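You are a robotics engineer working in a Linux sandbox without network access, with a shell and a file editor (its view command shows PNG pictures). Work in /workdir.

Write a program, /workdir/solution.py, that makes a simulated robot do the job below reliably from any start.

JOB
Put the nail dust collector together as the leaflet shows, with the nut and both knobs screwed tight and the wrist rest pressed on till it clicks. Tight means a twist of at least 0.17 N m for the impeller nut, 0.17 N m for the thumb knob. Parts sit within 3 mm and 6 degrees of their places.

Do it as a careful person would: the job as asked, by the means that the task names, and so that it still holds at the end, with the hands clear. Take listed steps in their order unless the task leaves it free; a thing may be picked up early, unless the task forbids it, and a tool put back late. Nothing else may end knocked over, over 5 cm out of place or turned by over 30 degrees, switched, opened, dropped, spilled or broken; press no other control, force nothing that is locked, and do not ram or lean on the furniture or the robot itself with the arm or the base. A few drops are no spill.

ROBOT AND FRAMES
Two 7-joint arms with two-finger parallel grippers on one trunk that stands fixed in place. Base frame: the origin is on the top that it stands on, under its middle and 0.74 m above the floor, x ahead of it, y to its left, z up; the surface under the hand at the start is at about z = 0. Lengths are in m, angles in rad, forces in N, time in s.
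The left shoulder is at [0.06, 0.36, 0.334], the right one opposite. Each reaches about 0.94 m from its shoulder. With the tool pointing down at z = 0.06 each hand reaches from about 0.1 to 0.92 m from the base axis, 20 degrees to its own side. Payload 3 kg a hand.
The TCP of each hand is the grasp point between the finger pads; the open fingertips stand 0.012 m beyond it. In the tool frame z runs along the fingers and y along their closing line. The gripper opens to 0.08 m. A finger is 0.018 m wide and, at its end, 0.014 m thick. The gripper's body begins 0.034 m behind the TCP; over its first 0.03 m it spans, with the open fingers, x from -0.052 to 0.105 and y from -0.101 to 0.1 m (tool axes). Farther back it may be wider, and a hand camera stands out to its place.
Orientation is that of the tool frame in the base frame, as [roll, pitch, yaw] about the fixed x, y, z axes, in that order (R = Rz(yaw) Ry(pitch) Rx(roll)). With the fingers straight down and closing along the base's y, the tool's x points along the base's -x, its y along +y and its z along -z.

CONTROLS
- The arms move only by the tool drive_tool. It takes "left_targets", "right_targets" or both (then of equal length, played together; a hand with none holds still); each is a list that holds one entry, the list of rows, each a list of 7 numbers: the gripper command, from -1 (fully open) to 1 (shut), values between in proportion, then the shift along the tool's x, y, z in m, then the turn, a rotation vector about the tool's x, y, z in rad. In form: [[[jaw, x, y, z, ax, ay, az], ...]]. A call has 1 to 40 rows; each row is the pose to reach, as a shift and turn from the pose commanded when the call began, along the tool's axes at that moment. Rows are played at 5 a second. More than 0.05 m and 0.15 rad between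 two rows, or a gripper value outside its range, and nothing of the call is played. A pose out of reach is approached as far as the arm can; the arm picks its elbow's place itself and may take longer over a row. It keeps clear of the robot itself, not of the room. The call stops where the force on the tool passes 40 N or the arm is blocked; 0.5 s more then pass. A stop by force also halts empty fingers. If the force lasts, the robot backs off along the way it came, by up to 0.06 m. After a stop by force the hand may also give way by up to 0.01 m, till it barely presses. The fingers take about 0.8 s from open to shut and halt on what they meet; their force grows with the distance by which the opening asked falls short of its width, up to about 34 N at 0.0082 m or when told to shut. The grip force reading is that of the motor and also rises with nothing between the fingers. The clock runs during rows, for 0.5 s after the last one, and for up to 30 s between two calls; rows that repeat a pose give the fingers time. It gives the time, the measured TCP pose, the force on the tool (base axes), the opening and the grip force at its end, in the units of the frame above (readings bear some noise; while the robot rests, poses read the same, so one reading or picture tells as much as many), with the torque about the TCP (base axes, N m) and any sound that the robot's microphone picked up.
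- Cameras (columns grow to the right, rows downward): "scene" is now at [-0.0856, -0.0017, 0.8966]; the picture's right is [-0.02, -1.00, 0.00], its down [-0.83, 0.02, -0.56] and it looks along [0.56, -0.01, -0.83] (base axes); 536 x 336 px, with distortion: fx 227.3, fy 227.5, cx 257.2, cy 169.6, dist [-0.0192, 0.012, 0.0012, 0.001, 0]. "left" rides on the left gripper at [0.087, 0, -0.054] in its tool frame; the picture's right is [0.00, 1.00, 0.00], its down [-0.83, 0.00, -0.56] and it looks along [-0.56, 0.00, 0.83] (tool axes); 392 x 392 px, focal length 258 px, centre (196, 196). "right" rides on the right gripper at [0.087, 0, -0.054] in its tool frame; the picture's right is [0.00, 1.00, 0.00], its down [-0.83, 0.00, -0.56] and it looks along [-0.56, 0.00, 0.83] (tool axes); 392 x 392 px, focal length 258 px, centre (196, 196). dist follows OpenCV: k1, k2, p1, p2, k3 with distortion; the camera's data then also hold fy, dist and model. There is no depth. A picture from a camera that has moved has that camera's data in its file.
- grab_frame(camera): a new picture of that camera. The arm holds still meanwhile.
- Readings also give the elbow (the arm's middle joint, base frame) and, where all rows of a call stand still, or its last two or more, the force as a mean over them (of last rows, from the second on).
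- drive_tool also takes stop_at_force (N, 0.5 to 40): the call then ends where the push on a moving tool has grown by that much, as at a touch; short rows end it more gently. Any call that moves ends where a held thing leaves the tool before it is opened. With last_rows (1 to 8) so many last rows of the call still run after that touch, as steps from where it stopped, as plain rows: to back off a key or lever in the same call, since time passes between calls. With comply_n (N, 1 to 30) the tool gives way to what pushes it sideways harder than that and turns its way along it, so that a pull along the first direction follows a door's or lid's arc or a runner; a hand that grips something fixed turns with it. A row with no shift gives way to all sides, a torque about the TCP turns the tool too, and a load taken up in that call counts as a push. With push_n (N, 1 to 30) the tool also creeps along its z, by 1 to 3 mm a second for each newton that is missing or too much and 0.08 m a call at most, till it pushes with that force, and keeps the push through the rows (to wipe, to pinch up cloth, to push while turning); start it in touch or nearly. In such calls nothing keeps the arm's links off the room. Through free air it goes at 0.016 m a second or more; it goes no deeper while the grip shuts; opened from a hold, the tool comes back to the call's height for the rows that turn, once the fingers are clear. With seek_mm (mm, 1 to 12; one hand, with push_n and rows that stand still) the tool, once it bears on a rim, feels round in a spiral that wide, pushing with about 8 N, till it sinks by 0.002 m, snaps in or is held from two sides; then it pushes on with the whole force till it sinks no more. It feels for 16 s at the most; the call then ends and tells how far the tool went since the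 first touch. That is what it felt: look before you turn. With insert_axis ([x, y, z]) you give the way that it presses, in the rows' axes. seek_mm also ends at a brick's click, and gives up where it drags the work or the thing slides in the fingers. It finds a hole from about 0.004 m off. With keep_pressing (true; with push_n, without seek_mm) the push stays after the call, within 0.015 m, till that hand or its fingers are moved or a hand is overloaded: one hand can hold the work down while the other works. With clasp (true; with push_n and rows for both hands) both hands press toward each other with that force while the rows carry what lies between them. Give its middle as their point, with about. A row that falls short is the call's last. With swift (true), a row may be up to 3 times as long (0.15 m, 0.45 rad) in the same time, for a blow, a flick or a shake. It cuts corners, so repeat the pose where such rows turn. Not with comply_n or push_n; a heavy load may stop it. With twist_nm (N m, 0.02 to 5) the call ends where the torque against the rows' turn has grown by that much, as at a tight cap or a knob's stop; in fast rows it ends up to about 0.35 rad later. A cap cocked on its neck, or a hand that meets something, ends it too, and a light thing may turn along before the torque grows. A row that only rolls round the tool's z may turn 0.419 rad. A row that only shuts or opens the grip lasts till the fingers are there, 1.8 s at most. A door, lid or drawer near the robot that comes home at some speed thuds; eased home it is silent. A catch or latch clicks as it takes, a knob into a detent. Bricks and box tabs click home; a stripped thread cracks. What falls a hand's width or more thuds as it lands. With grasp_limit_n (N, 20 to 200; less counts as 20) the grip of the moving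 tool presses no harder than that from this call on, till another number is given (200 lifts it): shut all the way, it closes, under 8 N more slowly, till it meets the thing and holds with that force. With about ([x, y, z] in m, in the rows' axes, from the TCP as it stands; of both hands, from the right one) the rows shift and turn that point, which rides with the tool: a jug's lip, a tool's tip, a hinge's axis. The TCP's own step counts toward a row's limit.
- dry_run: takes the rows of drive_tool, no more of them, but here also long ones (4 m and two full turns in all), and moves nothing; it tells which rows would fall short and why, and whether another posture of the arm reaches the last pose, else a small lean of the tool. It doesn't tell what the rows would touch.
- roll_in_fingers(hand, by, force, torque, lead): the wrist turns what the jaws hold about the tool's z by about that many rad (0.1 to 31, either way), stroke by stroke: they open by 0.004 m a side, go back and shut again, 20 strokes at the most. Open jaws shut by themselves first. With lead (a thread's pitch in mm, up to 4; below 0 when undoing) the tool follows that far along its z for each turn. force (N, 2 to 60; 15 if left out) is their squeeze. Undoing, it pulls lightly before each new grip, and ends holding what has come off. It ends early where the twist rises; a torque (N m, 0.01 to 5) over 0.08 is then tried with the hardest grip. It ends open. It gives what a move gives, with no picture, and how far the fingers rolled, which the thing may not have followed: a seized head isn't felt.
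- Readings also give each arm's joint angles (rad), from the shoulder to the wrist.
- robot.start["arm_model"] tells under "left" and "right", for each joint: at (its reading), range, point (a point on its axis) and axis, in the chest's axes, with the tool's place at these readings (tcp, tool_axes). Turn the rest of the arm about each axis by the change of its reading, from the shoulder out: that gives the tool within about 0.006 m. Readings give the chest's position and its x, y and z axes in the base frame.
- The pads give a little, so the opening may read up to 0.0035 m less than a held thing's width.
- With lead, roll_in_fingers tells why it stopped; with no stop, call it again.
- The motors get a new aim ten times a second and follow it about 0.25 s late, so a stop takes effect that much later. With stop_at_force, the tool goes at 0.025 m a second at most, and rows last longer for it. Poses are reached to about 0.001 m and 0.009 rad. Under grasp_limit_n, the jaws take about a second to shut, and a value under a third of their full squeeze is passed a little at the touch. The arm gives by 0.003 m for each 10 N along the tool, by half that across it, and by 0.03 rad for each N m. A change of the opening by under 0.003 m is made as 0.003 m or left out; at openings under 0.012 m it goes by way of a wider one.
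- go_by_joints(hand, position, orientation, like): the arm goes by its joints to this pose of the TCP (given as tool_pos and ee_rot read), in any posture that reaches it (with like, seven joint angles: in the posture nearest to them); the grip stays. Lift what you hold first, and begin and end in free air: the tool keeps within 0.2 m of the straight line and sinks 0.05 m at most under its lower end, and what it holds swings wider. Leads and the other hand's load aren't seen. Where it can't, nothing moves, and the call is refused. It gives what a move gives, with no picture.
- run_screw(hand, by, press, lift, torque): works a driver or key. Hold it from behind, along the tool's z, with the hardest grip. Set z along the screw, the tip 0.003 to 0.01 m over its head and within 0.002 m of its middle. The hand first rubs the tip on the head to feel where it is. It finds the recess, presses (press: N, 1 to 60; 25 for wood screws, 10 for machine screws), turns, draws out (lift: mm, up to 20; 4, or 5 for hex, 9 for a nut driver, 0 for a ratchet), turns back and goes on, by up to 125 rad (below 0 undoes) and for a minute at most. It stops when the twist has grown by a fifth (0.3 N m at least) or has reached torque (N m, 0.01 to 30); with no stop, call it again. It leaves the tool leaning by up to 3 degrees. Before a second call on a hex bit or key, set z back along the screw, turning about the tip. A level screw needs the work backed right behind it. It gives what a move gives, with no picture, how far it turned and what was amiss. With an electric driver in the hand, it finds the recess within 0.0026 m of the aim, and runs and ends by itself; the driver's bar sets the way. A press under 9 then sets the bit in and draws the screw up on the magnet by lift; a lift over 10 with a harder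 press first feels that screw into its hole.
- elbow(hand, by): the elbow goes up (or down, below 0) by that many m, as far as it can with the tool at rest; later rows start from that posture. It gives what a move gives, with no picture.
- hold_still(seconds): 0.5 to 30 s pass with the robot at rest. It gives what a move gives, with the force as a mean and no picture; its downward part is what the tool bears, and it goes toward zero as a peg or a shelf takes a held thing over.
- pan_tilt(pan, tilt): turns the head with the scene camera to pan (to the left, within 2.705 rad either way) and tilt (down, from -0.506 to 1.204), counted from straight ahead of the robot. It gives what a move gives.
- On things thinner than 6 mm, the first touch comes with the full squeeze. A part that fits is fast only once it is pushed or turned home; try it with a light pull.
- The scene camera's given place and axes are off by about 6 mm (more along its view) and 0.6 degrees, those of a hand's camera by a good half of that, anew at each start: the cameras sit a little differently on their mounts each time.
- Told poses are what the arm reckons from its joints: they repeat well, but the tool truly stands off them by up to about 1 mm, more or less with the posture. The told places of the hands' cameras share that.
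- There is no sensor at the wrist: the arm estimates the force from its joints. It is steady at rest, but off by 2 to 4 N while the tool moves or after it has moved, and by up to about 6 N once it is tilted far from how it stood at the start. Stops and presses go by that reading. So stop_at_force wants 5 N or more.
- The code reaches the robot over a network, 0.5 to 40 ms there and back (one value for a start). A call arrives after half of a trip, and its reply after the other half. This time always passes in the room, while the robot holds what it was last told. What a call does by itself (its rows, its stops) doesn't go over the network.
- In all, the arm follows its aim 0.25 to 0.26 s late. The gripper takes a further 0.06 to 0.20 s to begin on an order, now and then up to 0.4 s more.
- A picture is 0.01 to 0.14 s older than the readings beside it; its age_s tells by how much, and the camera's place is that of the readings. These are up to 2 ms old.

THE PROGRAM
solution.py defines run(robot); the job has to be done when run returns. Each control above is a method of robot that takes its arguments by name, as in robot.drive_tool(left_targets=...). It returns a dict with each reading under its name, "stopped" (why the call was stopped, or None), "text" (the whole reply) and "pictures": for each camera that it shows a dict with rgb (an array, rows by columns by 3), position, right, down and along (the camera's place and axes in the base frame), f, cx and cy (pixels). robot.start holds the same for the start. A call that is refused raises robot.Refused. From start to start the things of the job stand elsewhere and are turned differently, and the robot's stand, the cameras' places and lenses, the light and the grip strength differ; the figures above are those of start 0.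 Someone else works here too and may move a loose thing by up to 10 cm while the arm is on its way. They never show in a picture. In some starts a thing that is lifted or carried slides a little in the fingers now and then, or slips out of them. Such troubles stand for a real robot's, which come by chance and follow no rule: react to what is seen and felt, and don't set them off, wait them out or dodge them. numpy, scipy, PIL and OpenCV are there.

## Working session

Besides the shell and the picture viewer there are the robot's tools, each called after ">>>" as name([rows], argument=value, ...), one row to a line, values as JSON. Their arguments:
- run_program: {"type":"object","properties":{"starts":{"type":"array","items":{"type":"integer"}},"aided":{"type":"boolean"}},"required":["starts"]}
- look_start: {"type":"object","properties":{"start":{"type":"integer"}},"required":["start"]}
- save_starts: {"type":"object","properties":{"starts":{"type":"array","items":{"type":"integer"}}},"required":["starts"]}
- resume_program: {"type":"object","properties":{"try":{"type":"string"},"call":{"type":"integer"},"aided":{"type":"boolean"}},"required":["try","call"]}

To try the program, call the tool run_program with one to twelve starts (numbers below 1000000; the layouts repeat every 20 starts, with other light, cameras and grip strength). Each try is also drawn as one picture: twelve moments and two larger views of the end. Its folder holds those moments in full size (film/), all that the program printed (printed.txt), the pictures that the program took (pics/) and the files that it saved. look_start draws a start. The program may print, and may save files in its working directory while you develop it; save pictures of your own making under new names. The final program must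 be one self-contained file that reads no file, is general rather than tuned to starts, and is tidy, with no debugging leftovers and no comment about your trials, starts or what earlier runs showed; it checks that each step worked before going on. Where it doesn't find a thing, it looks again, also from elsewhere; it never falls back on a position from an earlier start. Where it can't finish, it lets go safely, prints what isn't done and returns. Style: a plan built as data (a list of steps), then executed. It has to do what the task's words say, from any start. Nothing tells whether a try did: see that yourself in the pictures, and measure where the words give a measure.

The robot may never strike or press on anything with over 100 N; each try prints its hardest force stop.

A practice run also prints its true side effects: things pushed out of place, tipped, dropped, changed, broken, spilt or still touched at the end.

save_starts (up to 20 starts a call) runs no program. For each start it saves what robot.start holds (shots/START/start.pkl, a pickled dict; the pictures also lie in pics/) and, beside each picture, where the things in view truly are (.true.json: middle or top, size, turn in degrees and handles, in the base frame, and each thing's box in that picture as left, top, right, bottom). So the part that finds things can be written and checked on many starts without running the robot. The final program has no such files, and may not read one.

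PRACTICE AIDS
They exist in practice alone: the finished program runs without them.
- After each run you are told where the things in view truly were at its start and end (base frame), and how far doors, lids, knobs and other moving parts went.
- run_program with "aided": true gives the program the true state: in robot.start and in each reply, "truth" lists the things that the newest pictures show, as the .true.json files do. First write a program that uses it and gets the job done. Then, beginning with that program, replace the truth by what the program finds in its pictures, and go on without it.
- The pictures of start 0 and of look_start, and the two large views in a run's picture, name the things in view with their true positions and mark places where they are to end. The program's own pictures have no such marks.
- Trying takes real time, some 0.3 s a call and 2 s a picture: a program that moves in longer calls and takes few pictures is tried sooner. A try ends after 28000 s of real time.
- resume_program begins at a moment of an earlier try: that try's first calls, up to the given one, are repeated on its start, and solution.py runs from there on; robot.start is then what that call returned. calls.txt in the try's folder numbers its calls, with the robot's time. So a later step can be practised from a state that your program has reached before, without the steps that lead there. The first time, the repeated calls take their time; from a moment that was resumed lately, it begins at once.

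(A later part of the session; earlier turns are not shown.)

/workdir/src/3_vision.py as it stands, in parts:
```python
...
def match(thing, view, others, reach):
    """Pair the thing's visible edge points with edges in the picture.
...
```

>>> run_program(starts=[1,2,3,4], aided=true)

```text
start 1: the program ran to its end; ended at 1138 s after 517 calls; force stops 0; side effects: none; picture: runs/015_start1/film.png
truly, at the start (base frame, m): collector housing middle [0.527, -0.087, 0.038], turned 91.0 degrees; fan impeller middle [0.474, -0.439, 0.016], turned -37.0 degrees; pleated filter middle [0.424, 0.312, 0.021], turned 52.0 degrees; top grille middle [0.63, 0.291, 0.021], turned 166.0 degrees; impeller nut middle [0.467, -0.318, 0.014], turned 93.0 degrees; thumb knob middle [0.624, -0.215, 0.014], turned 159.0 degrees; thumb knob middle [0.519, -0.291, 0.02], turned -103.0 degrees; wrist rest middle [0.654, -0.39, 0.017], turned 132.0 degrees; filter board middle [0.54, 0.24, 0.003], turned 90.0 degrees; impeller board middle [0.542, -0.356, 0.003], turned 97.0 degrees; dust collector leaflet middle [0.236, -0.042, 0.133], turned 95.0 degrees
truly, at the end (base frame, m): collector housing middle [0.526, -0.086, 0.038], turned 91.0 degrees; pleated filter middle [0.504, -0.087, 0.069], turned 92.0 degrees; top grille middle [0.504, -0.086, 0.075], turned 91.0 degrees; thumb knob middle [0.502, -0.009, 0.077], turned 100.0 degrees; thumb knob middle [0.528, -0.35, 0.018], turned -178.0 degrees; wrist rest middle [0.654, -0.39, 0.017], turned 132.0 degrees; impeller board middle [0.542, -0.356, 0.003], turned 97.0 degrees; filter board middle [0.54, 0.24, 0.003], turned 90.0 degrees
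knob: there is no room for a close look
knob: there is no room to take the knob over
knob: there is no room to take the knob over
knob: there is no room to take the knob over
knob: there is no room for a close look
not done

start 2: the program ran to its end; ended at 683 s after 403 calls; force stops 0; side effects: none; picture: runs/015_start2/film.png
truly, at the start (base frame, m): collector housing middle [0.555, -0.058, 0.038], turned 96.0 degrees; fan impeller middle [0.502, -0.362, 0.016], turned -180.0 degrees; pleated filter middle [0.439, 0.339, 0.021], turned -25.0 degrees; top grille middle [0.596, 0.28, 0.021], turned 87.0 degrees; impeller nut middle [0.426, -0.22, 0.014], turned -126.0 degrees; thumb knob middle [0.596, -0.395, 0.02], turned 160.0 degrees; thumb knob middle [0.421, -0.369, 0.02], turned 44.0 degrees; wrist rest middle [0.64, -0.259, 0.016], turned -71.0 degrees; impeller board middle [0.513, -0.311, 0.003], turned 83.0 degrees; filter board middle [0.523, 0.285, 0.003], turned 87.0 degrees; dust collector leaflet middle [0.252, -0.117, 0.133], turned 82.0 degrees
truly, at the end (base frame, m): collector housing middle [0.555, -0.058, 0.038], turned 96.0 degrees; fan impeller middle [0.533, -0.06, 0.026], turned 82.0 degrees; pleated filter middle [0.439, 0.339, 0.021], turned -25.0 degrees; top grille middle [0.596, 0.28, 0.021], turned 87.0 degrees; impeller nut middle [0.515, -0.095, 0.033], turned 162.0 degrees; thumb knob middle [0.596, -0.395, 0.02], turned 160.0 degrees; thumb knob middle [0.421, -0.369, 0.02], turned 44.0 degrees; wrist rest middle [0.64, -0.259, 0.016], turned -71.0 degrees; impeller board middle [0.513, -0.311, 0.003], turned 83.0 degrees; filter board middle [0.523, 0.285, 0.003], turned 87.0 degrees
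nut: the nut does not get tight
nut: there is no room for a close look
nut: there is no room for a close look
nut: there is no room for a close look
nut: there is no room for a close look
not done

start 3: the program ran to its end; ended at 1346 s after 633 calls; force stops 1, the hardest at 40 N; side effects: none; picture: runs/015_start3/film.png
truly, at the start (base frame, m): collector housing middle [0.49, -0.156, 0.038], turned 85.0 degrees; fan impeller middle [0.513, -0.399, 0.016], turned 102.0 degrees; pleated filter middle [0.465, 0.22, 0.021], turned 10.0 degrees; top grille middle [0.616, 0.143, 0.021], turned 88.0 degrees; impeller nut middle [0.446, -0.301, 0.011], turned 74.0 degrees; thumb knob middle [0.643, -0.538, 0.014], turned -11.0 degrees; thumb knob middle [0.559, -0.269, 0.014], turned 130.0 degrees; wrist rest middle [0.63, -0.418, 0.017], turned -107.0 degrees; filter board middle [0.543, 0.146, 0.003], turned 88.0 degrees; impeller board middle [0.529, -0.411, 0.003], turned 86.0 degrees; dust collector leaflet middle [0.247, -0.147, 0.133], turned 91.0 degrees
truly, at the end (base frame, m): collector housing middle [0.485, -0.158, 0.038], turned 85.0 degrees; fan impeller middle [0.464, -0.156, 0.026], turned -7.0 degrees; pleated filter middle [0.465, 0.22, 0.021], turned 10.0 degrees; top grille middle [0.616, 0.143, 0.021], turned 88.0 degrees; impeller nut middle [0.454, -0.119, 0.033], turned 153.0 degrees; thumb knob middle [0.643, -0.538, 0.014], turned -11.0 degrees; thumb knob middle [0.559, -0.269, 0.014], turned 130.0 degrees; wrist rest middle [0.63, -0.418, 0.017], turned -107.0 degrees; impeller board middle [0.529, -0.411, 0.003], turned 86.0 degrees
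nut: the nut is not where it was
nut: the nut slipped out of the fingers
nut: the nut does not find its seat
nut: the nut does not get tight
nut: there is no room for a close look
not done

start 4: the program ran to its end; ended at 1319 s after 553 calls; force stops 0; side effects: none; picture: runs/015_start4/film.png
truly, at the start (base frame, m): collector housing middle [0.509, -0.025, 0.038], turned 87.0 degrees; fan impeller middle [0.384, -0.314, 0.016], turned 118.0 degrees; pleated filter middle [0.395, 0.378, 0.021], turned -107.0 degrees; top grille middle [0.577, 0.345, 0.021], turned 94.0 degrees; impeller nut middle [0.535, -0.363, 0.014], turned 61.0 degrees; thumb knob middle [0.485, -0.386, 0.014], turned 17.0 degrees; thumb knob middle [0.532, -0.186, 0.02], turned 144.0 degrees; wrist rest middle [0.597, -0.257, 0.017], turned -109.0 degrees; impeller board middle [0.496, -0.268, 0.003], turned 79.0 degrees; filter board middle [0.504, 0.339, 0.003], turned 94.0 degrees
truly, at the end (base frame, m): collector housing middle [0.493, -0.027, 0.038], turned 89.0 degrees; pleated filter middle [0.472, -0.028, 0.069], turned -91.0 degrees; top grille middle [0.471, -0.027, 0.075], turned 89.0 degrees; thumb knob middle [0.47, -0.104, 0.077], turned -60.0 degrees; thumb knob middle [0.472, 0.05, 0.077], turned 113.0 degrees; wrist rest middle [0.565, -0.028, 0.071], turned -91.0 degrees; filter board middle [0.504, 0.339, 0.003], turned 94.0 degrees; impeller board middle [0.496, -0.268, 0.003], turned 79.0 degrees
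wrist rest: the right arm fell short of its goal
wrist rest: the wrist rest slipped out of the fingers
wrist rest: the wrist rest slipped out of the fingers
wrist rest: the wrist rest slipped out of the fingers
wrist rest: the wrist rest slipped out of the fingers
not done
```

```bash
cd /workdir && cat > dev/lg.py <<'EOF'
import sys,re
run=sys.argv[1]; a,b=(int(sys.argv[2]),int(sys.argv[3])) if len(sys.argv)>3 else (0,99999); mode=sys.argv[4] if len(sys.argv)>4 else 'brief'
for l in open(f'runs/{run}/log.txt'):
    m=re.match(r'\[\s*(\d+)\s+([\d.]+)\] (.*)',l)
    if not m: print(l.rstrip()[:200]); continue
    n,t,x=int(m[1]),m[2],m[3]
    if not a<=n<=b: continue
    x=x.replace("{'stop_at_force': 7}","F").replace('the force on the tool changed by as much as was asked','TOUCH').replace('; the commanded pose','').replace(' hand)',')')
    x=re.sub(r'TOUCH.*','TOUCH',x); x=re.sub(r'mid\[[^]]*\] ','',x) if 'all' not in mode else x
    move=x.startswith('   ')
    if mode=='steps':
        if not re.match(r'carry_out|SETBACK|CRASH|END|hand_over|stand_up|insert| -> look_at| -> pick|   roll_|   REF',x): continue
    elif mode=='brief':
        if (move and x.strip().startswith('drive') and '|' not in x and 'TOUCH' not in x) or x.startswith(('measure','  shade',' -> inspect','check_load',' -> survey','survey','look_at','  fit')) or 'leaflet' in x: continue
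    if move and 'all' not in mode: x=re.sub(r'q5-7\[[^]]*\]\S* ','',x); x=x.replace('drive ','').replace(', ',' ')
    print(n,t.split('.')[0],x.strip()[:250])
EOF
python3 dev/lg.py 015_start4 0 9999 steps
```

```text
0 0 carry_out impeller
64 114 -> pick True load (-0.5 0.0 22.3 h0.0 t0.0)
64 114 insert right impeller
88 149 -> look_at_seat impeller(0.2 0.3 16.2 h0.0 t0.2) sup0.00 sc0.00
88 149 carry_out nut
116 199 -> pick True load (-0.0 0.0 16.2 h0.0 t0.3)
116 199 insert right nut
134 274 roll_ r n0 {'by': 14 'force': 15 'torque': 0.25 'lead': 1.0} (487.8 -26.0 56.2 h4.9 t0.1) f[1.6 -3.5 -0.4] m[0.28 0.23 0.08] w37.6 e16 fingers rolled: 13.998 | strokes: 6
136 326 roll_ r n0 {'by': 14 'force': 15 'torque': 0.25 'lead': 1.0} (487.6 -25.6 55.7 h-78.2 t0.3) f[1.5 -1.6 -0.1] m[0.05 0.11 0.01] w37.6 e63 fingers rolled: 13.998 | strokes: 6
138 374 roll_ r n0 {'by': 14 'force': 15 'torque': 0.25 'lead': 1.0} (487.9 -26.0 54.0 h-63.5 t0.8) f[1.6 -2.1 0.9] m[0.15 0.24 -0.07] w37.1 e45 fingers rolled: 9.076 | strokes: 5 | stopped: the twist at the wrist rose to the torque asked for
146 386 -> look_at_seat nut(0.1 0.2 35.0 h0.0 t1.0) sup0.00 sc0.00
146 386 carry_out filter
174 435 -> pick True load (0.2 0.0 29.4 h0.0 t0.3)
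174 435 insert left filter
201 473 -> look_at_seat filter(-0.9 -0.5 53.4 h-0.0 t0.1) sup0.00 sc0.00
201 473 carry_out grille
229 517 -> pick True load (-0.1 0.0 28.4 h0.0 t0.1)
229 517 insert left grille
253 553 -> look_at_seat grille(-0.1 -0.1 59.2 h0.0 t0.2) sup0.00 sc0.00
253 553 carry_out knob
282 598 -> pick True load (0.3 0.0 26.7 h0.0 t0.0)
282 598 insert right knob
300 673 roll_ r n0 {'by': 14 'force': 15 'torque': 0.25 'lead': 1.0} (490.9 51.0 92.5 h4.5 t0.4) f[1.0 -3.0 1.9] m[0.34 0.21 0.05] w37.7 e12 fingers rolled: 13.998 | strokes: 6
302 725 roll_ r n0 {'by': 14 'force': 15 'torque': 0.25 'lead': 1.0} (490.7 51.1 91.1 h-77.5 t1.1) f[1.9 -3.8 -0.3] m[0.45 0.32 0.25] w37.7 e34 fingers rolled: 13.998 | strokes: 6
304 782 roll_ r n0 {'by': 14 'force': 15 'torque': 0.25 'lead': 1.0} (490.2 51.1 91.4 h65.9 t0.2) f[1.1 -2.0 2.3] m[0.11 0.14 0.12] w37.6 e26 fingers rolled: 9.669 | strokes: 6 | stopped: the twist at the wrist rose to the torque asked for
312 793 -> look_at_seat knob(77.3 -0.3 62.4 h0.0 t0.7) sup0.00 sc0.00
312 793 carry_out knob
340 837 -> pick True load (0.4 0.0 27.5 h0.0 t0.3)
340 837 insert right knob
358 912 roll_ r n0 {'by': 14 'force': 15 'torque': 0.25 'lead': 1.0} (483.8 -103.7 94.7 h-9.6 t0.5) f[1.0 -2.6 1.4] m[0.24 0.14 0.11] w38.2 e19 fingers rolled: 13.998 | strokes: 6
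360 966 roll_ r n0 {'by': 14 'force': 15 'torque': 0.25 'lead': 1.0} (483.6 -104.0 92.9 h-91.7 t0.1) f[1.7 -3.9 1.7] m[0.37 0.22 0.13] w38.1 e47 fingers rolled: 13.998 | strokes: 6
362 1023 roll_ r n0 {'by': 14 'force': 15 'torque': 0.25 'lead': 1.0} (483.2 -104.5 92.0 h42.5 t0.0) f[-0.3 -3.0 2.2] m[0.37 0.24 -0.03] w37.6 e19 fingers rolled: 9.844 | strokes: 6 | stopped: the twist at the wrist rose to the torque asked for
370 1034 -> look_at_seat knob(-76.1 -0.1 62.5 h0.0 t1.4) sup0.00 sc0.00
370 1034 carry_out wrist rest
398 1077 -> pick True load (0.0 0.0 22.2 h0.0 t0.3)
398 1077 insert right wrist rest
425 1120 SETBACK the right arm fell short of its goal
429 1126 carry_out wrist rest
456 1168 SETBACK the wrist rest slipped out of the fingers
460 1174 carry_out wrist rest
487 1218 SETBACK the wrist rest slipped out of the fingers
491 1224 carry_out wrist rest
518 1265 SETBACK the wrist rest slipped out of the fingers
522 1271 carry_out wrist rest
549 1312 SETBACK the wrist rest slipped out of the fingers
553 1319 END cpu 109.224551498
```

```bash
cd /workdir && python3 dev/lg.py 015_start4 398 456 full | grep -v "survey\|leaflet\|shade" | cut -c1-200
```

```text
398 1077 r n2  (597.7 -258.4 59.0 h71.4 t1.6) f[0.8 -1.8 1.2] m[0.08 0.31 0.01] w33.2 e9
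398 1077 -> pick True load (0.0 0.0 22.2 h0.0 t0.3)
398 1077 insert right wrist rest
399 1079 r n4  (597.5 -257.9 160.1 h71.4 t1.6) f[2.0 -0.6 1.0] m[-0.06 0.26 0.06] w33.2 e6
400 1082 r n13  (580.2 -30.7 160.1 h164.6 t0.2) f[-0.2 -2.6 2.6] m[0.09 0.12 0.14] w33.2 e43
401 1083 r n2  (580.3 -30.3 125.3 h164.5 t0.2) f[2.7 -2.2 2.0] m[0.2 0.35 0.1] w33.2 e47
403 1086 r n13  (580.6 -31.2 125.1 h74.7 t0.1) f[1.3 -1.3 1.9] m[0.1 0.35 0.02] w33.2 e11
405 1089 r n13  (580.6 -30.7 124.8 h-15.0 t0.2) f[-0.5 -2.2 2.4] m[0.09 0.19 0.01] w33.2 e27
406 1089 check_load right
406 1089 fit [101, 102, 103] wrist rest(0.0 -0.4 22.2 h-0.0 t179.7) sup0.83 sc205.54 truth [([0.58, -0.03, 0.113], 165.0, 2)]
406 1089 best [101, 102, 103] wrist rest(0.9 -0.4 22.3 h1.4 t179.7) sup0.85 sc216.42 | next sup0.58 sc115 t176 0.2s truth [([0.58, -0.03, 0.113], 165.0, 2)]
406 1089 -> check_load (0.0 -0.4 22.2 h0.0 t0.3)
406 1089 measure_housing
406 1089 fit [101, 102, 103] housing(486.6 -28.1 -0.0 h87.9 t0.0) sup0.82 sc172.14 truth [([0.508, -0.028, 0.038], 88.0, 0)]
406 1089 fit [103] housing(486.6 -28.1 -0.0 h87.9 t0.0) sup0.74 sc58.12 truth [([0.508, -0.028, 0.038], 88.0, 0)]
407 1090 r n2  (580.0 -30.9 160.0 h-14.9 t0.2) f[0.9 -4.9 1.8] m[0.58 0.41 0.03] w33.2 e24
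408 1094 r n14  (580.1 -32.2 160.4 h87.9 t0.3) f[2.7 -0.2 1.6] m[0.21 0.46 0.03] w33.2 e8
409 1095 r n3  (580.2 -32.2 109.1 h87.8 t0.3) f[1.1 -2.2 0.9] m[0.15 0.28 0.15] w33.2 e9
410 1096 r n3 F (580.2 -32.1 101.6 h87.8 t0.3) f[1.6 -1.0 0.8] m[0.09 0.26 0.12] w33.2 e10
411 1097 r n2 F (580.1 -32.0 97.7 h87.8 t0.3) f[1.7 -1.8 1.5] m[0.16 0.27 0.1] w33.2 e10
412 1098 r n1 F (580.3 -31.6 95.1 h87.8 t0.3) f[2.5 -3.0 0.7] m[0.25 0.38 0.11] w33.2 e9
413 1098 r n1 F (580.4 -31.6 92.5 h87.8 t0.3) f[2.3 -2.4 -0.2] m[0.2 0.3 0.12] w33.2 e11
414 1099 r n1 F (580.3 -31.7 91.7 h87.8 t0.3) f[2.3 -1.9 0.1] m[0.16 0.29 0.12] w33.2 e10
415 1101 r n5 F (580.3 -31.7 87.0 h87.8 t0.3) f[1.5 -3.3 1.8] m[0.35 0.29 0.14] w33.2 e10 stopped in row 5 (right): TOUCH
416 1102 r n2  (580.2 -31.7 87.1 h87.8 t0.4) f[1.2 -3.3 1.2] m[0.4 0.22 0.16] w41.1 e10
417 1103 r n2  (580.2 -32.1 117.2 h87.8 t0.4) f[1.6 -3.7 2.5] m[0.29 0.25 0.09] w41.1 e10
418 1105 r n2  (580.2 -32.1 117.1 h87.8 t0.4) f[1.4 -3.9 2.5] m[0.3 0.19 0.08] w0.0 e10
419 1108 r n18 F (580.6 -31.0 95.4 h87.8 t0.4) f[2.1 -2.1 1.7] m[0.14 0.39 0.05] w0.0 e11 stopped in row 15 (right): TOUCH
420 1110 r n8 {'push_n': 10} (580.7 -30.8 95.2 h87.8 t0.3) f[0.1 -4.2 10.8] m[0.07 0.42 0.08] w0.0 e10
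421 1112 r n8 {'push_n': 15} (580.7 -30.8 95.1 h87.9 t0.3) f[-1.3 -5.2 15.1] m[0.02 0.48 0.12] w0.0 e10
422 1114 r n8 {'push_n': 20} (580.3 -31.5 94.2 h87.9 t0.1) f[-6.7 -7.7 19.6] m[0.01 0.45 0.1] w0.0 e10 heard: snap
423 1117 r n8 {'push_n': 25} (580.3 -31.5 94.2 h87.9 t0.1) f[-9.3 -9.3 26.6] m[-0.02 0.52 0.1] w0.0 e10
424 1119 r n8 {'push_n': 30} (580.4 -31.6 94.2 h87.9 t0.1) f[-10.1 -9.9 28.6] m[-0.01 0.53 0.11] w0.0 e11
424 1119 look_at_seat right wrist rest
425 1120 r n2  (580.1 -32.1 111.1 h87.8 t0.4) f[1.5 -2.8 2.0] m[0.29 0.25 0.02] w0.0 e10
425 1120 SETBACK the right arm fell short of its goal
425 1120 let_go
426 1120 l n2  (470.3 469.3 329.7 h0.2 t0.5) f[0.7 -1.9 0.0] m[0.25 -0.1 -0.06] w80.1 e30
427 1122 r n3  (579.6 -31.6 150.8 h87.8 t0.4) f[1.7 -2.0 2.2] m[0.11 0.45 0.05] w0.0 e10
428 1123 r n2  (579.7 -31.3 159.7 h87.8 t0.4) f[2.0 0.4 1.2] m[-0.14 0.38 0.06] w0.0 e10
429 1126 r n14  (469.3 -470.0 329.4 h0.0 t0.2) f[1.2 -2.0 2.5] m[0.13 0.19 0.11] w0.0 e31
429 1126 carry_out wrist rest
430 1127 l n2  (470.2 469.7 329.5 h0.2 t0.5) f[0.6 -2.1 -0.3] m[0.32 -0.1 -0.12] w80.1 e30
431 1129 l n7  (590.0 290.0 347.7 h0.1 t34.3) f[1.7 -1.9 2.1] m[0.2 -0.07 -0.19] w80.1 e5
433 1131 l n7  (469.2 470.6 330.0 h-0.2 t0.2) f[1.0 -1.9 0.0] m[0.21 -0.07 -0.12] w80.1 e30
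434 1133 r n2  (469.8 -469.7 329.0 h0.1 t0.1) f[3.6 -2.1 2.9] m[0.12 0.44 0.05] w80.1 e31
435 1136 r n12  (560.2 -60.1 346.6 h0.1 t34.1) f[2.7 -1.7 2.1] m[-0.02 0.27 0.03] w80.1 e8
437 1138 r n9  (590.8 -350.6 346.5 h0.1 t34.1) f[0.8 -1.9 1.3] m[0.01 0.17 0.09] w80.1 e2
439 1140 r n6  (469.8 -470.0 329.0 h0.2 t0.1) f[3.0 -2.4 0.9] m[0.14 0.52 0.18] w80.1 e26
439 1140 best [104, 105, 106] housing(486.4 -26.5 0.0 h87.8 t0.0) sup0.58 sc248.85 | next sup0.13 sc-267 t0 0.1s truth [([0.508, -0.028, 0.038], 88.0, 0)]
439 1140 inspect right wrist rest(582.3 -28.8 50.0 h90.0 t0.0) sup0.00 sc0.86 wrist rest
440 1148 r n14  (582.0 -28.3 159.6 h-14.9 t0.1) f[2.5 -1.6 0.1] m[0.24 0.4 0.08] w80.1 e22
441 1149 r n2  (582.0 -27.9 143.4 h-14.9 t0.1) f[2.5 -3.1 1.6] m[0.35 0.27 -0.01] w80.1 e23
443 1152 r n13  (582.5 -27.8 143.5 h74.9 t0.2) f[1.5 -0.2 -0.2] m[-0.02 0.3 0.15] w80.1 e58
445 1155 r n13  (582.3 -28.8 143.1 h164.9 t0.1) f[1.6 -1.2 2.3] m[0.08 0.28 -0.02] w80.1 e101
446 1157 elbow r n0 {'by': np.float64(0.019944540440424135)} (582.4 -28.2 144.0 h164.8 t0.2) f[1.9 -1.3 1.6] m[0.19 0.33 0.07] w80.1 e51
447 1157 best [107, 108, 109] wrist rest(579.8 -31.6 60.6 h88.0 t3.6) sup0.79 sc276.38 | next [] 0.1s truth [([0.58, -0.031, 0.071], -92.0, 0)]
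447 1157 -> inspect wrist rest(579.8 -31.6 60.6 h88.0 t3.6) sup0.79 sc276.38
447 1157 pick right wrist rest(579.8 -31.6 60.6 h88.0 t3.6) sup0.79 sc276.38
448 1160 r n13  (592.3 -30.9 125.2 h88.1 t15.4) f[2.5 -2.2 1.5] m[0.23 0.3 -0.09] w80.1 e28
449 1160 fit [107, 108, 109, 110] wrist rest(580.0 -31.7 60.6 h88.0 t1.6) sup0.81 sc379.12 truth [([0.58, -0.031, 0.071], -92.0, 0)]
449 1160 fit [110] wrist rest(580.0 -31.7 60.6 h88.0 t1.6) sup0.82 sc103.00 truth [([0.58, -0.031, 0.071], -92.0, 0)]
450 1161 r n2  (592.2 -30.9 125.0 h88.1 t15.4) f[2.6 -2.4 1.5] m[0.27 0.31 -0.1] w46.1 e29
451 1163 r n6 F (585.9 -31.5 105.9 h88.1 t13.1) f[4.2 -1.9 0.5] m[0.12 0.52 0.27] w46.1 e30
452 1164 r n3 F (583.0 -31.7 95.4 h88.1 t13.1) f[2.7 -1.4 0.4] m[0.07 0.35 0.25] w46.1 e30
453 1165 r n2 F (582.3 -31.8 90.3 h88.1 t13.1) f[2.1 -2.0 0.8] m[0.1 0.25 0.17] w46.1 e31
454 1166 r n2 F (581.9 -31.1 86.4 h88.0 t13.1) f[1.1 -1.3 -0.1] m[0.07 0.17 0.19] w46.1 e31
455 1167 r n2  (582.3 -31.1 86.2 h88.0 t13.0) f[3.5 -1.2 0.0] m[0.08 0.15 0.19] w34.3 e31
456 1168 r n2  (581.9 -31.1 117.0 h87.9 t13.0) f[1.0 -3.9 3.1] m[0.36 0.05 0.01] w0.0 e29 stopped in row 2 (right): the held thing left the tool is now the measured one
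456 1168 SETBACK the wrist rest slipped out of the fingers
456 1168 let_go
```

```bash
cd /workdir && for s in 1 2 3; do echo == $s; python3 dev/lg.py 015_start$s 0 9999 steps | cut -c1-170 | sed "s/r n0 {.*} //"; done
```

```text
== 1
0 0 carry_out impeller
65 117 -> pick True load (0.5 0.0 22.4 h0.0 t0.2)
65 117 insert right impeller
89 153 -> look_at_seat impeller(-0.5 -0.7 16.2 h-0.0 t0.2) sup0.00 sc0.00
89 153 carry_out nut
134 229 -> pick True load (0.4 0.0 16.2 h0.0 t0.1)
134 229 insert right nut
167 317 roll_ (504.8 -86.7 56.2 h-6.4 t1.0) f[-0.1 1.4 -1.6] m[-0.03 -0.04 -0.09] w37.6 e5 fingers rolled: 13.998 |
169 369 roll_ (504.9 -86.6 53.8 h-89.1 t0.7) f[-0.3 1.6 -0.7] m[-0.12 -0.02 -0.06] w37.6 e53 fingers rolled: 13.998
171 434 roll_ (504.7 -86.7 52.2 h65.1 t0.5) f[0.2 1.5 -0.5] m[0.03 0.06 0.03] w37.4 e22 fingers rolled: 9.844 | str
179 446 -> look_at_seat nut(0.2 0.2 35.3 h0.0 t1.2) sup0.00 sc0.00
179 446 carry_out filter
207 493 -> pick True load (0.4 0.0 29.2 h0.0 t0.2)
207 493 insert left filter
233 531 -> look_at_seat filter(-0.5 -0.6 53.4 h0.2 t0.1) sup0.00 sc0.00
233 531 carry_out grille
261 580 -> pick True load (0.7 0.0 30.5 h0.0 t0.4)
261 580 insert left grille
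285 616 -> look_at_seat grille(0.1 -0.5 59.1 h-0.3 t0.1) sup0.00 sc0.00
285 616 carry_out knob
312 659 -> pick True load (-0.1 0.0 27.4 h0.0 t0.1)
312 659 insert right knob
355 757 roll_ (502.4 -9.4 93.6 h-6.5 t1.0) f[1.1 0.0 0.0] m[0.16 0.03 -0.08] w37.8 e8 fingers rolled: 13.998 | stro
357 809 roll_ (502.8 -9.8 90.7 h-89.4 t0.6) f[-0.1 -0.5 -0.5] m[0.18 -0.09 -0.06] w37.8 e45 fingers rolled: 13.998 
359 866 roll_ (501.9 -9.3 89.2 h55.1 t0.5) f[0.6 -0.3 -0.2] m[0.11 0.0 -0.13] w37.8 e3 fingers rolled: 9.669 | stro
367 876 -> look_at_seat knob(77.1 0.1 62.8 h0.0 t0.5) sup0.00 sc0.00
367 876 carry_out knob
379 895 SETBACK there is no room for a close look
381 903 carry_out knob
407 942 -> pick False load (-4.7 0.0 3.5 h0.0 t90.1)
407 942 stand_up right
407 942 hand_over right
411 950 SETBACK there is no room to take the knob over
421 971 carry_out knob
449 1016 -> pick False load (-4.5 0.0 3.9 h0.0 t89.7)
449 1016 stand_up right
449 1016 hand_over right
453 1024 SETBACK there is no room to take the knob over
463 1045 carry_out knob
491 1087 -> pick False load (-4.7 0.0 3.9 h0.0 t89.7)
491 1087 stand_up right
491 1087 hand_over right
495 1095 SETBACK there is no room to take the knob over
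505 1116 carry_out knob
515 1130 SETBACK there is no room for a close look
517 1138 END cpu 111.940034825
== 2
0 0 carry_out impeller
67 120 -> pick True load (0.3 0.0 22.3 h0.0 t0.0)
67 120 insert right impeller
91 156 -> look_at_seat impeller(0.0 0.3 16.1 h0.0 t0.2) sup0.00 sc0.00
91 156 carry_out nut
135 232 -> pick True load (-0.2 0.0 15.5 h0.0 t0.0)
135 232 insert right nut
154 259 roll_ (530.0 -65.5 60.0 h66.2 t0.1) f[0.4 -1.3 -1.2] m[-0.17 0.25 -0.06] w0.0 e12 fingers rolled: 0.0 | str
156 262 roll_ (530.0 -65.5 60.0 h66.2 t0.1) f[0.4 -1.3 -1.2] m[-0.17 0.25 -0.06] w0.0 e12 fingers rolled: 0.0 | str
158 265 roll_ (530.0 -65.5 60.0 h66.2 t0.1) f[0.3 -1.1 -1.1] m[-0.18 0.23 -0.07] w0.0 e12 fingers rolled: 0.0 | str
160 268 roll_ (530.0 -65.5 60.0 h66.2 t0.1) f[0.4 -1.2 -1.2] m[-0.17 0.24 -0.05] w0.0 e12 fingers rolled: 0.0 | str
162 271 roll_ (530.1 -65.5 60.0 h66.2 t0.4) f[0.3 -0.9 -0.7] m[-0.14 0.14 0.01] w0.0 e13 fingers rolled: 0.0 | stro
164 274 roll_ (530.0 -65.5 59.9 h66.2 t0.1) f[0.6 -1.8 -0.1] m[-0.03 0.23 -0.05] w0.0 e12 fingers rolled: 0.0 | str
166 277 roll_ (529.9 -65.5 59.9 h66.2 t0.1) f[0.6 -1.9 -0.1] m[-0.01 0.23 -0.06] w0.0 e12 fingers rolled: 0.0 | str
168 280 roll_ (529.9 -65.5 59.9 h66.2 t0.1) f[0.6 -1.8 -0.1] m[0.0 0.21 -0.06] w0.0 e12 fingers rolled: 0.0 | strok
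168 280 SETBACK the nut does not get tight
172 286 carry_out nut
240 402 SETBACK there is no room for a close look
245 410 carry_out nut
284 482 SETBACK there is no room for a close look
286 484 carry_out nut
323 547 SETBACK there is no room for a close look
327 556 carry_out nut
399 674 SETBACK there is no room for a close look
403 683 END cpu 124.609181106
== 3
0 0 carry_out impeller
66 117 -> pick True load (-0.4 0.0 22.5 h0.0 t0.2)
66 117 insert right impeller
90 152 -> look_at_seat impeller(-0.2 -0.3 16.2 h-0.0 t0.2) sup0.00 sc0.00
90 152 carry_out nut
121 212 SETBACK the nut is not where it was
125 219 carry_out nut
164 284 -> pick False load (-6.9 0.0 17.5 h0.0 t30.1)
164 284 stand_up right
188 323 -> pick True load (-0.4 0.0 15.5 h0.0 t0.0)
188 323 insert right nut
189 324 SETBACK the nut slipped out of the fingers
192 330 carry_out nut
240 414 -> pick True load (-0.1 0.0 15.8 h0.0 t0.0)
240 414 insert right nut
336 508 SETBACK the nut does not find its seat
347 527 carry_out nut
396 611 -> pick True load (0.1 0.0 15.2 h0.0 t0.1)
396 611 insert right nut
464 701 roll_ (468.2 -151.6 57.2 h59.7 t0.1) f[-0.5 1.1 -0.5] m[0.02 -0.02 0.05] w5.4 e4 stops so far: 1 the hardes
466 750 roll_ (467.5 -152.8 56.2 h-23.1 t0.6) f[0.9 0.0 -1.6] m[0.02 0.13 0.02] w12.2 e30 stops so far: 1 the harde
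468 799 roll_ (466.5 -154.1 55.7 h-105.9 t0.2) f[-0.3 2.6 -1.2] m[-0.1 0.03 0.13] w12.2 e54 stops so far: 1 the har
470 856 roll_ (467.0 -153.0 54.4 h-8.8 t0.8) f[0.6 1.2 -0.9] m[0.08 0.19 0.08] w12.5 e24 stops so far: 1 the hardes
472 913 roll_ (465.7 -153.3 52.6 h-63.3 t0.1) f[0.2 0.0 -0.2] m[-0.05 0.16 0.14] w12.5 e46 stops so far: 1 the hard
474 970 roll_ (463.9 -154.6 50.8 h34.3 t0.2) f[0.2 1.2 -0.8] m[0.05 0.1 0.21] w12.5 e10 stops so far: 1 the hardest
476 1030 roll_ (464.4 -154.7 50.7 h-48.9 t0.1) f[0.3 1.0 -1.4] m[-0.07 0.08 0.11] w12.2 e28 stops so far: 1 the har
478 1088 roll_ (462.9 -155.7 49.9 h48.1 t0.1) f[0.2 0.5 -0.5] m[0.01 0.0 0.05] w12.5 e1 stops so far: 1 the hardest
478 1088 SETBACK the nut does not get tight
482 1094 carry_out nut
631 1343 SETBACK there is no room for a close look
633 1345 END cpu 140.381143349
```

```bash
cd /workdir && python3 dev/lg.py 015_start2 100 156 full | grep -v "survey\|leaflet\|shade" | cut -c1-220 | awk '!/ r n[0-9]+  \(/ || $1>125'
```

```text
102 174 best [29, 30, 31] housing(532.8 -60.4 0.0 h96.0 t0.0) sup0.77 sc434.84 | next sup0.29 sc-43 t0 0.2s truth [([0.555, -0.058, 0.038], 96.0, 0)]
102 174 inspect right nut or knob(531.4 -60.9 50.0 h0.0 t0.0) sup0.00 sc0.92 nut
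109 197 elbow r n0 {'by': np.float64(0.01562751961908259)} (530.8 -61.1 131.5 h164.9 t0.3) f[0.5 -1.0 0.9] m[-0.07 0.25 -0.15] w79.9 e47
110 197 best [32, 33, 34] nut(531.4 -55.0 60.9 h-130.8 t71.6) sup0.41 sc24.70 | next sup0.37 sc12 t86 0.9s truth [([0.426, -0.22, 0.014], -126.0, 0)]
110 197 best [32, 33, 34] knob(526.2 -60.9 75.9 h-14.7 t156.1) sup0.38 sc21.08 | next sup0.37 sc18 t176 1.0s truth [([0.596, -0.395, 0.02], 160.0, 0), ([0.421, -0.369, 0.02], 44.0, 0)]
110 197 -> inspect None
110 197 inspect right nut or knob(415.8 -369.2 3.0 h0.0 t0.0) sup0.00 sc0.69 nut
118 210 best [35, 36, 37] nut(412.6 -375.4 17.5 h44.4 t78.9) sup0.44 sc46.38 | next sup0.46 sc41 t18 0.6s truth [([0.426, -0.22, 0.014], -126.0, 0)]
118 210 best [35, 36, 37] knob(421.2 -368.1 5.0 h-0.1 t0.2) sup0.70 sc143.33 | next sup0.40 sc24 t19 0.6s truth [([0.596, -0.395, 0.02], 160.0, 0), ([0.421, -0.369, 0.02], 44.0, 0)]
118 210 -> inspect None
118 210 inspect right nut or knob(427.8 -219.2 3.0 h0.0 t0.0) sup0.00 sc0.55 nut
126 222 best [38, 39, 40] nut(425.8 -218.4 5.0 h0.0 t1.4) sup0.70 sc123.63 | next sup0.46 sc67 t179 0.5s truth [([0.426, -0.22, 0.014], -126.0, 0)]
126 222 best [38, 39, 40] knob(426.2 -219.6 34.3 h-158.2 t177.0) sup0.42 sc47.63 | next sup0.42 sc46 t151 0.6s truth [([0.596, -0.395, 0.02], 160.0, 0), ([0.421, -0.369, 0.02], 44.0, 0)]
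126 222 fit [38, 39, 40] nut(425.9 -218.6 5.1 h0.0 t0.0) sup0.68 sc116.97 truth [([0.426, -0.22, 0.014], -126.0, 0)]
126 222 -> inspect nut(425.9 -218.6 5.1 h0.0 t0.0) sup0.68 sc116.97
126 222 pick right nut(425.9 -218.6 5.1 h0.0 t0.0) sup0.68 sc116.97
127 224 r n3  (424.7 -218.7 60.5 h-179.9 t0.2) f[1.5 -0.4 0.4] m[-0.08 0.43 0.1] w79.9 e50
128 224 fit [38, 39, 40, 41] nut(425.8 -218.6 5.2 h0.0 t0.0) sup0.67 sc149.75 truth [([0.426, -0.22, 0.014], -126.0, 0)]
128 224 fit [41] nut(425.8 -218.6 5.2 h0.0 t0.0) sup0.57 sc30.24 truth [([0.426, -0.22, 0.014], -126.0, 0)]
129 225 r n2  (424.8 -218.7 60.6 h-180.0 t0.2) f[1.5 -0.4 0.4] m[-0.08 0.44 0.09] w37.0 e50
130 227 r n5 F (425.0 -218.9 40.6 h-180.0 t0.2) f[0.7 -0.6 -2.3] m[-0.09 0.39 0.05] w37.0 e56
131 228 r n3 F (425.6 -218.6 29.6 h-179.9 t0.3) f[-0.3 -1.1 -0.1] m[-0.04 0.01 0.13] w37.0 e56
132 229 r n2 F (426.4 -219.1 24.7 h-180.0 t0.2) f[1.7 0.7 -0.2] m[-0.25 0.37 -0.02] w37.0 e58
133 230 r n2 F (426.0 -218.2 20.7 h-180.0 t0.1) f[1.2 -2.8 -0.7] m[0.1 0.22 -0.15] w37.0 e58
134 231 r n2  (426.0 -218.2 20.7 h-180.0 t0.1) f[1.2 -2.6 -0.7] m[0.09 0.21 -0.15] w24.0 e58
135 232 r n2  (425.9 -218.1 50.4 h-180.0 t0.1) f[0.2 0.4 -2.4] m[-0.24 0.23 -0.18] w24.0 e56
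135 232 -> pick True load (-0.2 0.0 15.5 h0.0 t0.0)
135 232 insert right nut
136 234 r n4  (425.4 -218.3 160.3 h-180.0 t0.4) f[0.1 -1.7 -1.0] m[0.02 0.2 -0.29] w24.0 e42
137 235 r n6  (532.3 -60.3 159.9 h165.0 t0.2) f[0.5 -1.6 -1.2] m[-0.05 0.24 -0.11] w24.0 e76
138 237 r n3  (532.0 -60.6 97.8 h165.1 t0.2) f[0.6 -1.1 1.7] m[-0.09 0.18 0.01] w24.0 e92
139 238 elbow r n0 {'by': np.float64(0.014455950056701795)} (531.9 -60.4 97.6 h165.1 t0.2) f[0.9 -1.1 -0.4] m[-0.05 0.2 -0.26] w24.0 e53
141 241 r n13  (532.3 -60.8 97.5 h75.3 t0.1) f[-0.9 -0.8 -0.9] m[-0.19 -0.09 -0.08] w23.8 e16
143 244 r n13  (531.6 -61.0 97.4 h-14.8 t0.2) f[0.4 -1.7 -0.5] m[-0.05 0.06 0.06] w23.8 e23
144 244 check_load right
144 244 fit [42, 43, 44] nut(-0.2 -0.2 15.5 h0.0 t180.0) sup0.44 sc19.54 truth [([0.532, -0.062, 0.09], 43.0, 0)]
144 244 best [42, 43, 44] nut(-2.5 -0.1 22.2 h0.0 t167.4) sup0.64 sc69.77 | next sup0.68 sc63 t179 0.2s truth [([0.532, -0.062, 0.09], 43.0, 0)]
144 244 -> check_load (-2.5 -0.1 22.2 h0.0 t12.6)
144 244 measure_housing
144 244 fit [42, 43, 44] housing(533.2 -59.3 -0.0 h95.9 t0.0) sup0.83 sc455.42 truth [([0.555, -0.058, 0.038], 96.0, 0)]
144 244 fit [44] housing(533.2 -59.3 -0.0 h95.9 t0.0) sup0.83 sc178.97 truth [([0.555, -0.058, 0.038], 96.0, 0)]
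145 248 r n13  (529.3 -66.1 88.0 h65.8 t12.6) f[-1.4 -0.2 -0.8] m[-0.26 -0.05 0.01] w23.8 e36
146 249 r n3 F (528.9 -66.2 79.8 h65.7 t12.5) f[1.1 -2.6 -0.1] m[-0.11 0.16 0.31] w23.8 e37
147 249 r n1 F (530.2 -66.1 76.4 h66.3 t12.6) f[-0.2 0.8 0.0] m[-0.51 0.01 0.11] w23.8 e38
148 250 r n1 F (530.1 -66.6 72.5 h65.8 t12.8) f[0.3 -1.8 -1.1] m[0.01 0.15 -0.12] w23.8 e37
149 251 r n1 F (530.3 -65.2 70.7 h65.8 t12.7) f[-0.7 -2.9 1.1] m[0.04 -0.02 -0.09] w23.8 e38
150 252 r n1 F (530.4 -66.1 69.7 h65.8 t12.5) f[0.5 -0.8 0.8] m[-0.22 0.18 -0.07] w23.8 e38
151 254 r n7 F (530.1 -66.4 61.2 h65.8 t12.5) f[-1.6 -3.5 2.8] m[-0.01 0.05 -0.03] w23.8 e40
152 255 r n2  (530.0 -66.5 61.2 h65.8 t12.5) f[0.0 -2.1 -0.9] m[0.03 0.06 -0.07] w31.7 e40
153 256 r n3  (530.1 -65.5 60.1 h65.8 t0.1) f[-0.3 -1.9 0.3] m[-0.05 0.13 -0.05] w31.7 e12
154 259 roll_ r n0 {'by': 14 'force': 15 'torque': 0.25 'lead': 1.0} (530.0 -65.5 60.0 h66.2 t0.1) f[0.4 -1.3 -1.2] m[-0.17 0.25 -0.06] w0.0 e12 fingers rolled: 0.0 | strokes: 0 | stopped: the jaws are shut and hold noth
155 260 r n2  (530.0 -65.5 60.0 h66.2 t0.1) f[0.3 -1.3 -1.2] m[-0.17 0.23 -0.06] w0.0 e12
156 262 roll_ r n0 {'by': 14 'force': 15 'torque': 0.25 'lead': 1.0} (530.0 -65.5 60.0 h66.2 t0.1) f[0.4 -1.3 -1.2] m[-0.17 0.25 -0.06] w0.0 e12 fingers rolled: 0.0 | strokes: 0 | stopped: the jaws are shut and hold noth
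```

```bash
cd /workdir && python3 dev/lg.py 015_start3 100 345 full | grep -v "survey\|leaflet\|shade\|housing\|elbow" | cut -c1-220 | awk '!/ [rl] n[0-9]+ / || ($1>185 && $1<190) || ($1>248 && $1<275)' | sed 's/ m\[[^]]*\]//'
```

```text
102 169 inspect right nut or knob(645.1 -539.8 3.0 h0.0 t0.0) sup0.00 sc0.77 nut
109 191 best [32, 33, 34] nut(643.1 -536.7 11.6 h91.9 t0.4) sup0.70 sc124.36 | next sup0.42 sc31 t67 0.7s truth [([0.446, -0.301, 0.011], 74.0, 34)]
109 191 best [32, 33, 34] knob(643.2 -536.6 -0.3 h-0.0 t0.4) sup0.69 sc141.09 | next sup0.35 sc2 t31 0.7s truth [([0.643, -0.538, 0.014], -11.0, 0), ([0.559, -0.269, 0.014], 130.0, 180)]
109 191 -> inspect None
109 191 inspect right nut or knob(447.1 -301.3 3.0 h0.0 t0.0) sup0.00 sc0.61 nut
117 203 best [35, 36, 37] nut(445.4 -303.8 3.6 h89.6 t32.0) sup0.71 sc129.80 | next sup0.52 sc100 t148 0.8s truth [([0.446, -0.301, 0.011], 74.0, 34)]
117 203 best [35, 36, 37] knob(443.6 -300.5 24.6 h29.9 t161.7) sup0.43 sc51.12 | next sup0.44 sc39 t43 0.9s truth [([0.643, -0.538, 0.014], -11.0, 0), ([0.559, -0.269, 0.014], 130.0, 180)]
117 203 -> inspect nut(445.4 -303.8 3.6 h89.6 t32.0) sup0.71 sc129.80
117 203 pick right nut(445.4 -303.8 3.6 h89.6 t32.0) sup0.71 sc129.80
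121 212 fit [35, 36, 37, 38] nut(445.4 -303.8 3.5 h89.6 t31.6) sup0.56 sc104.91 truth [([0.464, -0.277, 0.008], 65.0, 0)]
121 212 fit [38] nut(445.4 -303.8 3.5 h89.6 t31.6) sup0.17 sc-22.18 truth [([0.464, -0.277, 0.008], 65.0, 0)]
121 212 SETBACK the nut is not where it was
121 212 let_go
125 219 carry_out nut
135 232 inspect right nut or knob(644.9 -541.1 3.0 h0.0 t0.0) sup0.00 sc0.75 nut
143 255 best [42, 43, 44] nut(643.1 -536.6 11.4 h0.1 t0.7) sup0.66 sc112.33 | next sup0.41 sc27 t68 0.6s truth [([0.464, -0.277, 0.008], 65.0, 0)]
143 255 best [42, 43, 44] knob(643.2 -536.5 -0.4 h89.4 t0.9) sup0.67 sc131.24 | next sup0.52 sc70 t16 0.6s truth [([0.643, -0.538, 0.014], -11.0, 0), ([0.559, -0.269, 0.014], 130.0, 180)]
143 255 -> inspect None
143 255 inspect right nut or knob(464.9 -277.1 3.0 h0.0 t0.0) sup0.00 sc0.73 nut
153 269 best [45, 46, 47] nut(465.2 -275.1 -0.6 h-0.1 t4.6) sup0.61 sc90.32 | next sup0.48 sc47 t35 0.7s truth [([0.464, -0.277, 0.008], 65.0, 0)]
153 269 best [45, 46, 47] knob(465.2 -271.8 29.3 h-108.0 t167.3) sup0.39 sc25.79 | next sup0.38 sc22 t174 0.8s truth [([0.643, -0.538, 0.014], -11.0, 0), ([0.559, -0.269, 0.014], 130.0, 180)]
153 269 fit [45, 46, 47] nut(464.2 -276.0 -0.5 h-0.1 t0.0) sup0.60 sc85.06 truth [([0.464, -0.277, 0.008], 65.0, 0)]
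153 269 -> inspect nut(464.2 -276.0 -0.5 h-0.1 t0.0) sup0.60 sc85.06
153 269 pick right nut(464.2 -276.0 -0.5 h-0.1 t0.0) sup0.60 sc85.06
157 276 fit [45, 46, 47, 48] nut(464.1 -275.8 -0.5 h-0.1 t0.0) sup0.62 sc119.44 truth [([0.464, -0.277, 0.008], 65.0, 0)]
157 276 fit [48] nut(464.1 -275.8 -0.5 h-0.1 t0.0) sup0.62 sc34.53 truth [([0.464, -0.277, 0.008], 65.0, 0)]
164 284 -> pick False load (-6.9 0.0 17.5 h0.0 t30.1)
164 284 stand_up right
164 284 put_down right
172 301 inspect right nut or knob(562.2 -161.1 60.0 h85.1 t0.0) sup0.00 sc0.00 nut
179 313 best [49, 50, 51] nut(563.0 -160.5 59.4 h-6.0 t2.1) sup0.60 sc89.65 | next sup0.47 sc51 t85 0.7s truth [([0.564, -0.162, 0.068], -131.0, 0)]
179 313 best [49, 50, 51] knob(562.7 -161.5 88.7 h-45.8 t175.0) sup0.38 sc18.82 | next sup0.35 sc3 t161 0.9s truth [([0.643, -0.538, 0.014], -11.0, 0), ([0.559, -0.269, 0.014], 130.0, 180)]
179 313 fit [49, 50, 51] nut(563.2 -160.8 59.6 h-6.0 t0.0) sup0.58 sc82.10 truth [([0.564, -0.162, 0.068], -131.0, 0)]
179 313 -> inspect nut(563.2 -160.8 59.6 h-6.0 t0.0) sup0.58 sc82.10
179 313 pick right nut(563.2 -160.8 59.6 h-6.0 t0.0) sup0.58 sc82.10
181 315 fit [49, 50, 51, 52] nut(563.3 -160.9 59.4 h-6.0 t0.0) sup0.59 sc116.27 truth [([0.564, -0.162, 0.068], -131.0, 0)]
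181 315 fit [52] nut(563.3 -160.9 59.4 h-6.0 t0.0) sup0.57 sc30.20 truth [([0.564, -0.162, 0.068], -131.0, 0)]
186 321 r n2 F (563.8 -160.8 74.9 h158.8 t0.3) f[0.5 -0.1 -1.0] w35.2 e72
187 322 r n2  (563.8 -160.8 74.9 h158.8 t0.3) f[0.6 0.0 -0.7] w23.4 e72
188 323 r n2  (563.4 -161.3 105.0 h158.8 t0.3) f[1.1 1.4 -1.3] w23.4 e67
188 323 -> pick True load (-0.4 0.0 15.5 h0.0 t0.0)
188 323 insert right nut
189 324 r n3  (563.7 -160.6 160.4 h158.7 t0.3) f[1.6 0.5 -1.3] w0.0 e51 stopped in row 3 (right): the held thing left the tool is now the measured one
189 324 SETBACK the nut slipped out of the fingers
189 324 let_go
192 330 carry_out nut
202 344 inspect right nut or knob(644.7 -540.2 3.0 h0.0 t0.0) sup0.00 sc0.74 nut
211 367 best [56, 57, 58] nut(643.2 -536.6 11.6 h92.7 t0.4) sup0.71 sc128.74 | next sup0.54 sc69 t19 0.6s truth [([0.556, -0.193, 0.068], 94.0, 180)]
211 367 best [56, 57, 58] knob(643.3 -536.5 -0.2 h-0.0 t0.6) sup0.72 sc149.39 | next sup0.51 sc66 t20 0.7s truth [([0.643, -0.538, 0.014], -11.0, 0), ([0.559, -0.269, 0.014], 130.0, 180)]
211 367 -> inspect None
213 373 inspect left nut or knob(618.1 227.0 3.0 h0.0 t0.0) sup0.00 sc0.57 nut
220 383 best [59, 60, 61] nut(622.9 217.8 -3.5 h-1.7 t17.3) sup0.43 sc20.97 | next sup0.40 sc16 t38 0.7s truth [([0.556, -0.193, 0.068], 94.0, 180)]
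220 383 best [59, 60, 61] knob(622.6 216.0 -1.2 h-1.2 t25.3) sup0.31 sc-10.85 | next sup0.28 sc-23 t29 0.7s truth [([0.643, -0.538, 0.014], -11.0, 0), ([0.559, -0.269, 0.014], 130.0, 180)]
220 383 -> inspect None
222 390 inspect right nut or knob(556.2 -189.2 50.0 h0.0 t0.0) sup0.00 sc0.68 nut
231 402 best [62, 63, 64] nut(556.2 -191.8 58.3 h0.6 t0.7) sup0.65 sc107.12 | next sup0.45 sc31 t30 0.7s truth [([0.556, -0.193, 0.068], 94.0, 180)]
231 402 best [62, 63, 64] knob(556.3 -191.7 46.4 h0.0 t0.8) sup0.64 sc104.81 | next sup0.48 sc43 t31 0.8s truth [([0.643, -0.538, 0.014], -11.0, 0), ([0.559, -0.269, 0.014], 130.0, 180)]
231 402 fit [62, 63, 64] nut(556.1 -191.9 58.3 h0.6 t0.0) sup0.64 sc104.60 truth [([0.556, -0.193, 0.068], 94.0, 180)]
231 402 -> inspect nut(556.1 -191.9 58.3 h0.6 t0.0) sup0.64 sc104.60
231 402 pick right nut(556.1 -191.9 58.3 h0.6 t0.0) sup0.64 sc104.60
233 406 fit [62, 63, 64, 65] nut(556.2 -191.9 58.3 h0.6 t0.0) sup0.65 sc142.98 truth [([0.556, -0.193, 0.068], 94.0, 180)]
233 406 fit [65] nut(556.2 -191.9 58.3 h0.6 t0.0) sup0.63 sc37.79 truth [([0.556, -0.193, 0.068], 94.0, 180)]
240 414 -> pick True load (-0.1 0.0 15.8 h0.0 t0.0)
240 414 insert right nut
248 424 check_load right
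248 424 fit [66, 67, 68] nut(-0.1 -0.2 15.8 h0.0 t180.0) sup0.73 sc71.51 truth [([0.469, -0.154, 0.092], -56.0, 180)]
248 424 best [66, 67, 68] nut(0.7 -0.2 15.3 h0.0 t179.9) sup0.75 sc75.27 | next sup0.58 sc58 t166 0.2s truth [([0.469, -0.154, 0.092], -56.0, 180)]
248 424 -> check_load (-0.1 -0.2 15.8 h0.0 t0.0)
249 427 r n12  (468.5 -153.2 82.8 h69.9 t0.1) f[0.6 0.8 0.5] w24.0 e28
250 428 r n3 F (467.9 -152.8 74.6 h69.9 t0.1) f[-0.2 0.5 0.6] w24.0 e30
251 429 r n2 F (468.2 -152.8 70.3 h70.4 t0.1) f[-0.1 0.4 0.1] w24.0 e31
252 430 r n1 F (468.4 -153.1 67.6 h70.4 t0.1) f[0.3 1.0 0.2] w24.0 e31
253 430 r n1 F (468.1 -153.1 65.3 h69.9 t0.1) f[0.2 1.3 -1.0] w24.0 e32
254 431 r n1 F (468.3 -152.8 64.2 h69.9 t0.1) f[0.2 0.6 -0.1] w24.0 e31
255 433 r n7 F (468.3 -152.5 61.0 h69.9 t0.1) f[1.6 0.6 -0.1] w24.0 e32 stopped in row 6 (right): TOUCH
256 434 r n2  (467.3 -152.4 67.1 h69.9 t0.1) f[0.6 0.8 -1.8] w24.0 e32
257 435 r n1 F (468.3 -152.4 65.7 h70.4 t0.4) f[-0.5 0.6 -1.4] w24.0 e31
258 435 r n1 F (468.3 -153.6 65.7 h70.4 t0.1) f[0.5 0.6 -1.5] w24.0 e31
259 436 r n1 F (469.0 -153.1 64.3 h69.9 t0.1) f[0.4 0.6 -0.7] w24.0 e32
260 438 r n7 F (469.1 -152.9 61.0 h69.9 t0.1) f[0.0 -0.3 0.1] w24.0 e32 stopped in row 5 (right): TOUCH
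261 439 r n2  (468.8 -153.0 67.5 h69.9 t0.1) f[0.8 1.6 -1.8] w24.0 e31
262 439 r n1 F (467.8 -151.9 66.3 h70.4 t0.1) f[1.1 0.6 -1.2] w24.0 e32
263 440 r n1 F (469.1 -152.0 65.0 h70.4 t0.1) f[0.4 0.2 -0.5] w24.0 e32
264 441 r n1 F (468.3 -152.8 64.7 h70.0 t0.3) f[0.9 0.9 -0.5] w24.0 e32
265 442 r n7 F (468.6 -152.5 61.2 h70.0 t0.3) f[0.0 -0.4 -0.4] w24.0 e32 stopped in row 6 (right): TOUCH
266 443 r n2  (468.4 -152.6 66.6 h70.0 t0.2) f[0.2 0.4 0.0] w24.0 e30
267 444 r n1 F (467.1 -152.5 66.6 h70.0 t0.2) f[-0.3 0.5 -0.6] w24.0 e32
268 445 r n1 F (467.5 -152.4 65.4 h70.0 t0.2) f[0.0 1.0 -0.8] w24.0 e32
269 445 r n1 F (467.9 -151.6 64.4 h70.0 t0.3) f[0.9 0.6 -0.4] w24.0 e31
270 447 r n7 F (468.0 -151.5 61.1 h70.0 t0.3) f[0.3 0.0 1.0] w24.0 e32 stopped in row 5 (right): TOUCH
271 448 r n2  (467.9 -151.6 66.9 h70.0 t0.2) f[1.6 0.9 -0.1] w24.0 e31
272 449 r n1 F (466.6 -152.7 65.6 h70.5 t0.2) f[1.3 0.0 -1.5] w24.0 e32
273 449 r n1 F (467.9 -153.7 64.7 h70.0 t0.2) f[0.8 0.5 -1.0] w24.0 e32
274 450 r n1 F (466.9 -152.5 64.6 h70.0 t0.2) f[0.5 0.5 -1.0] w24.0 e32
336 508 SETBACK the nut does not find its seat
336 508 let_go
338 510 put_down right
```

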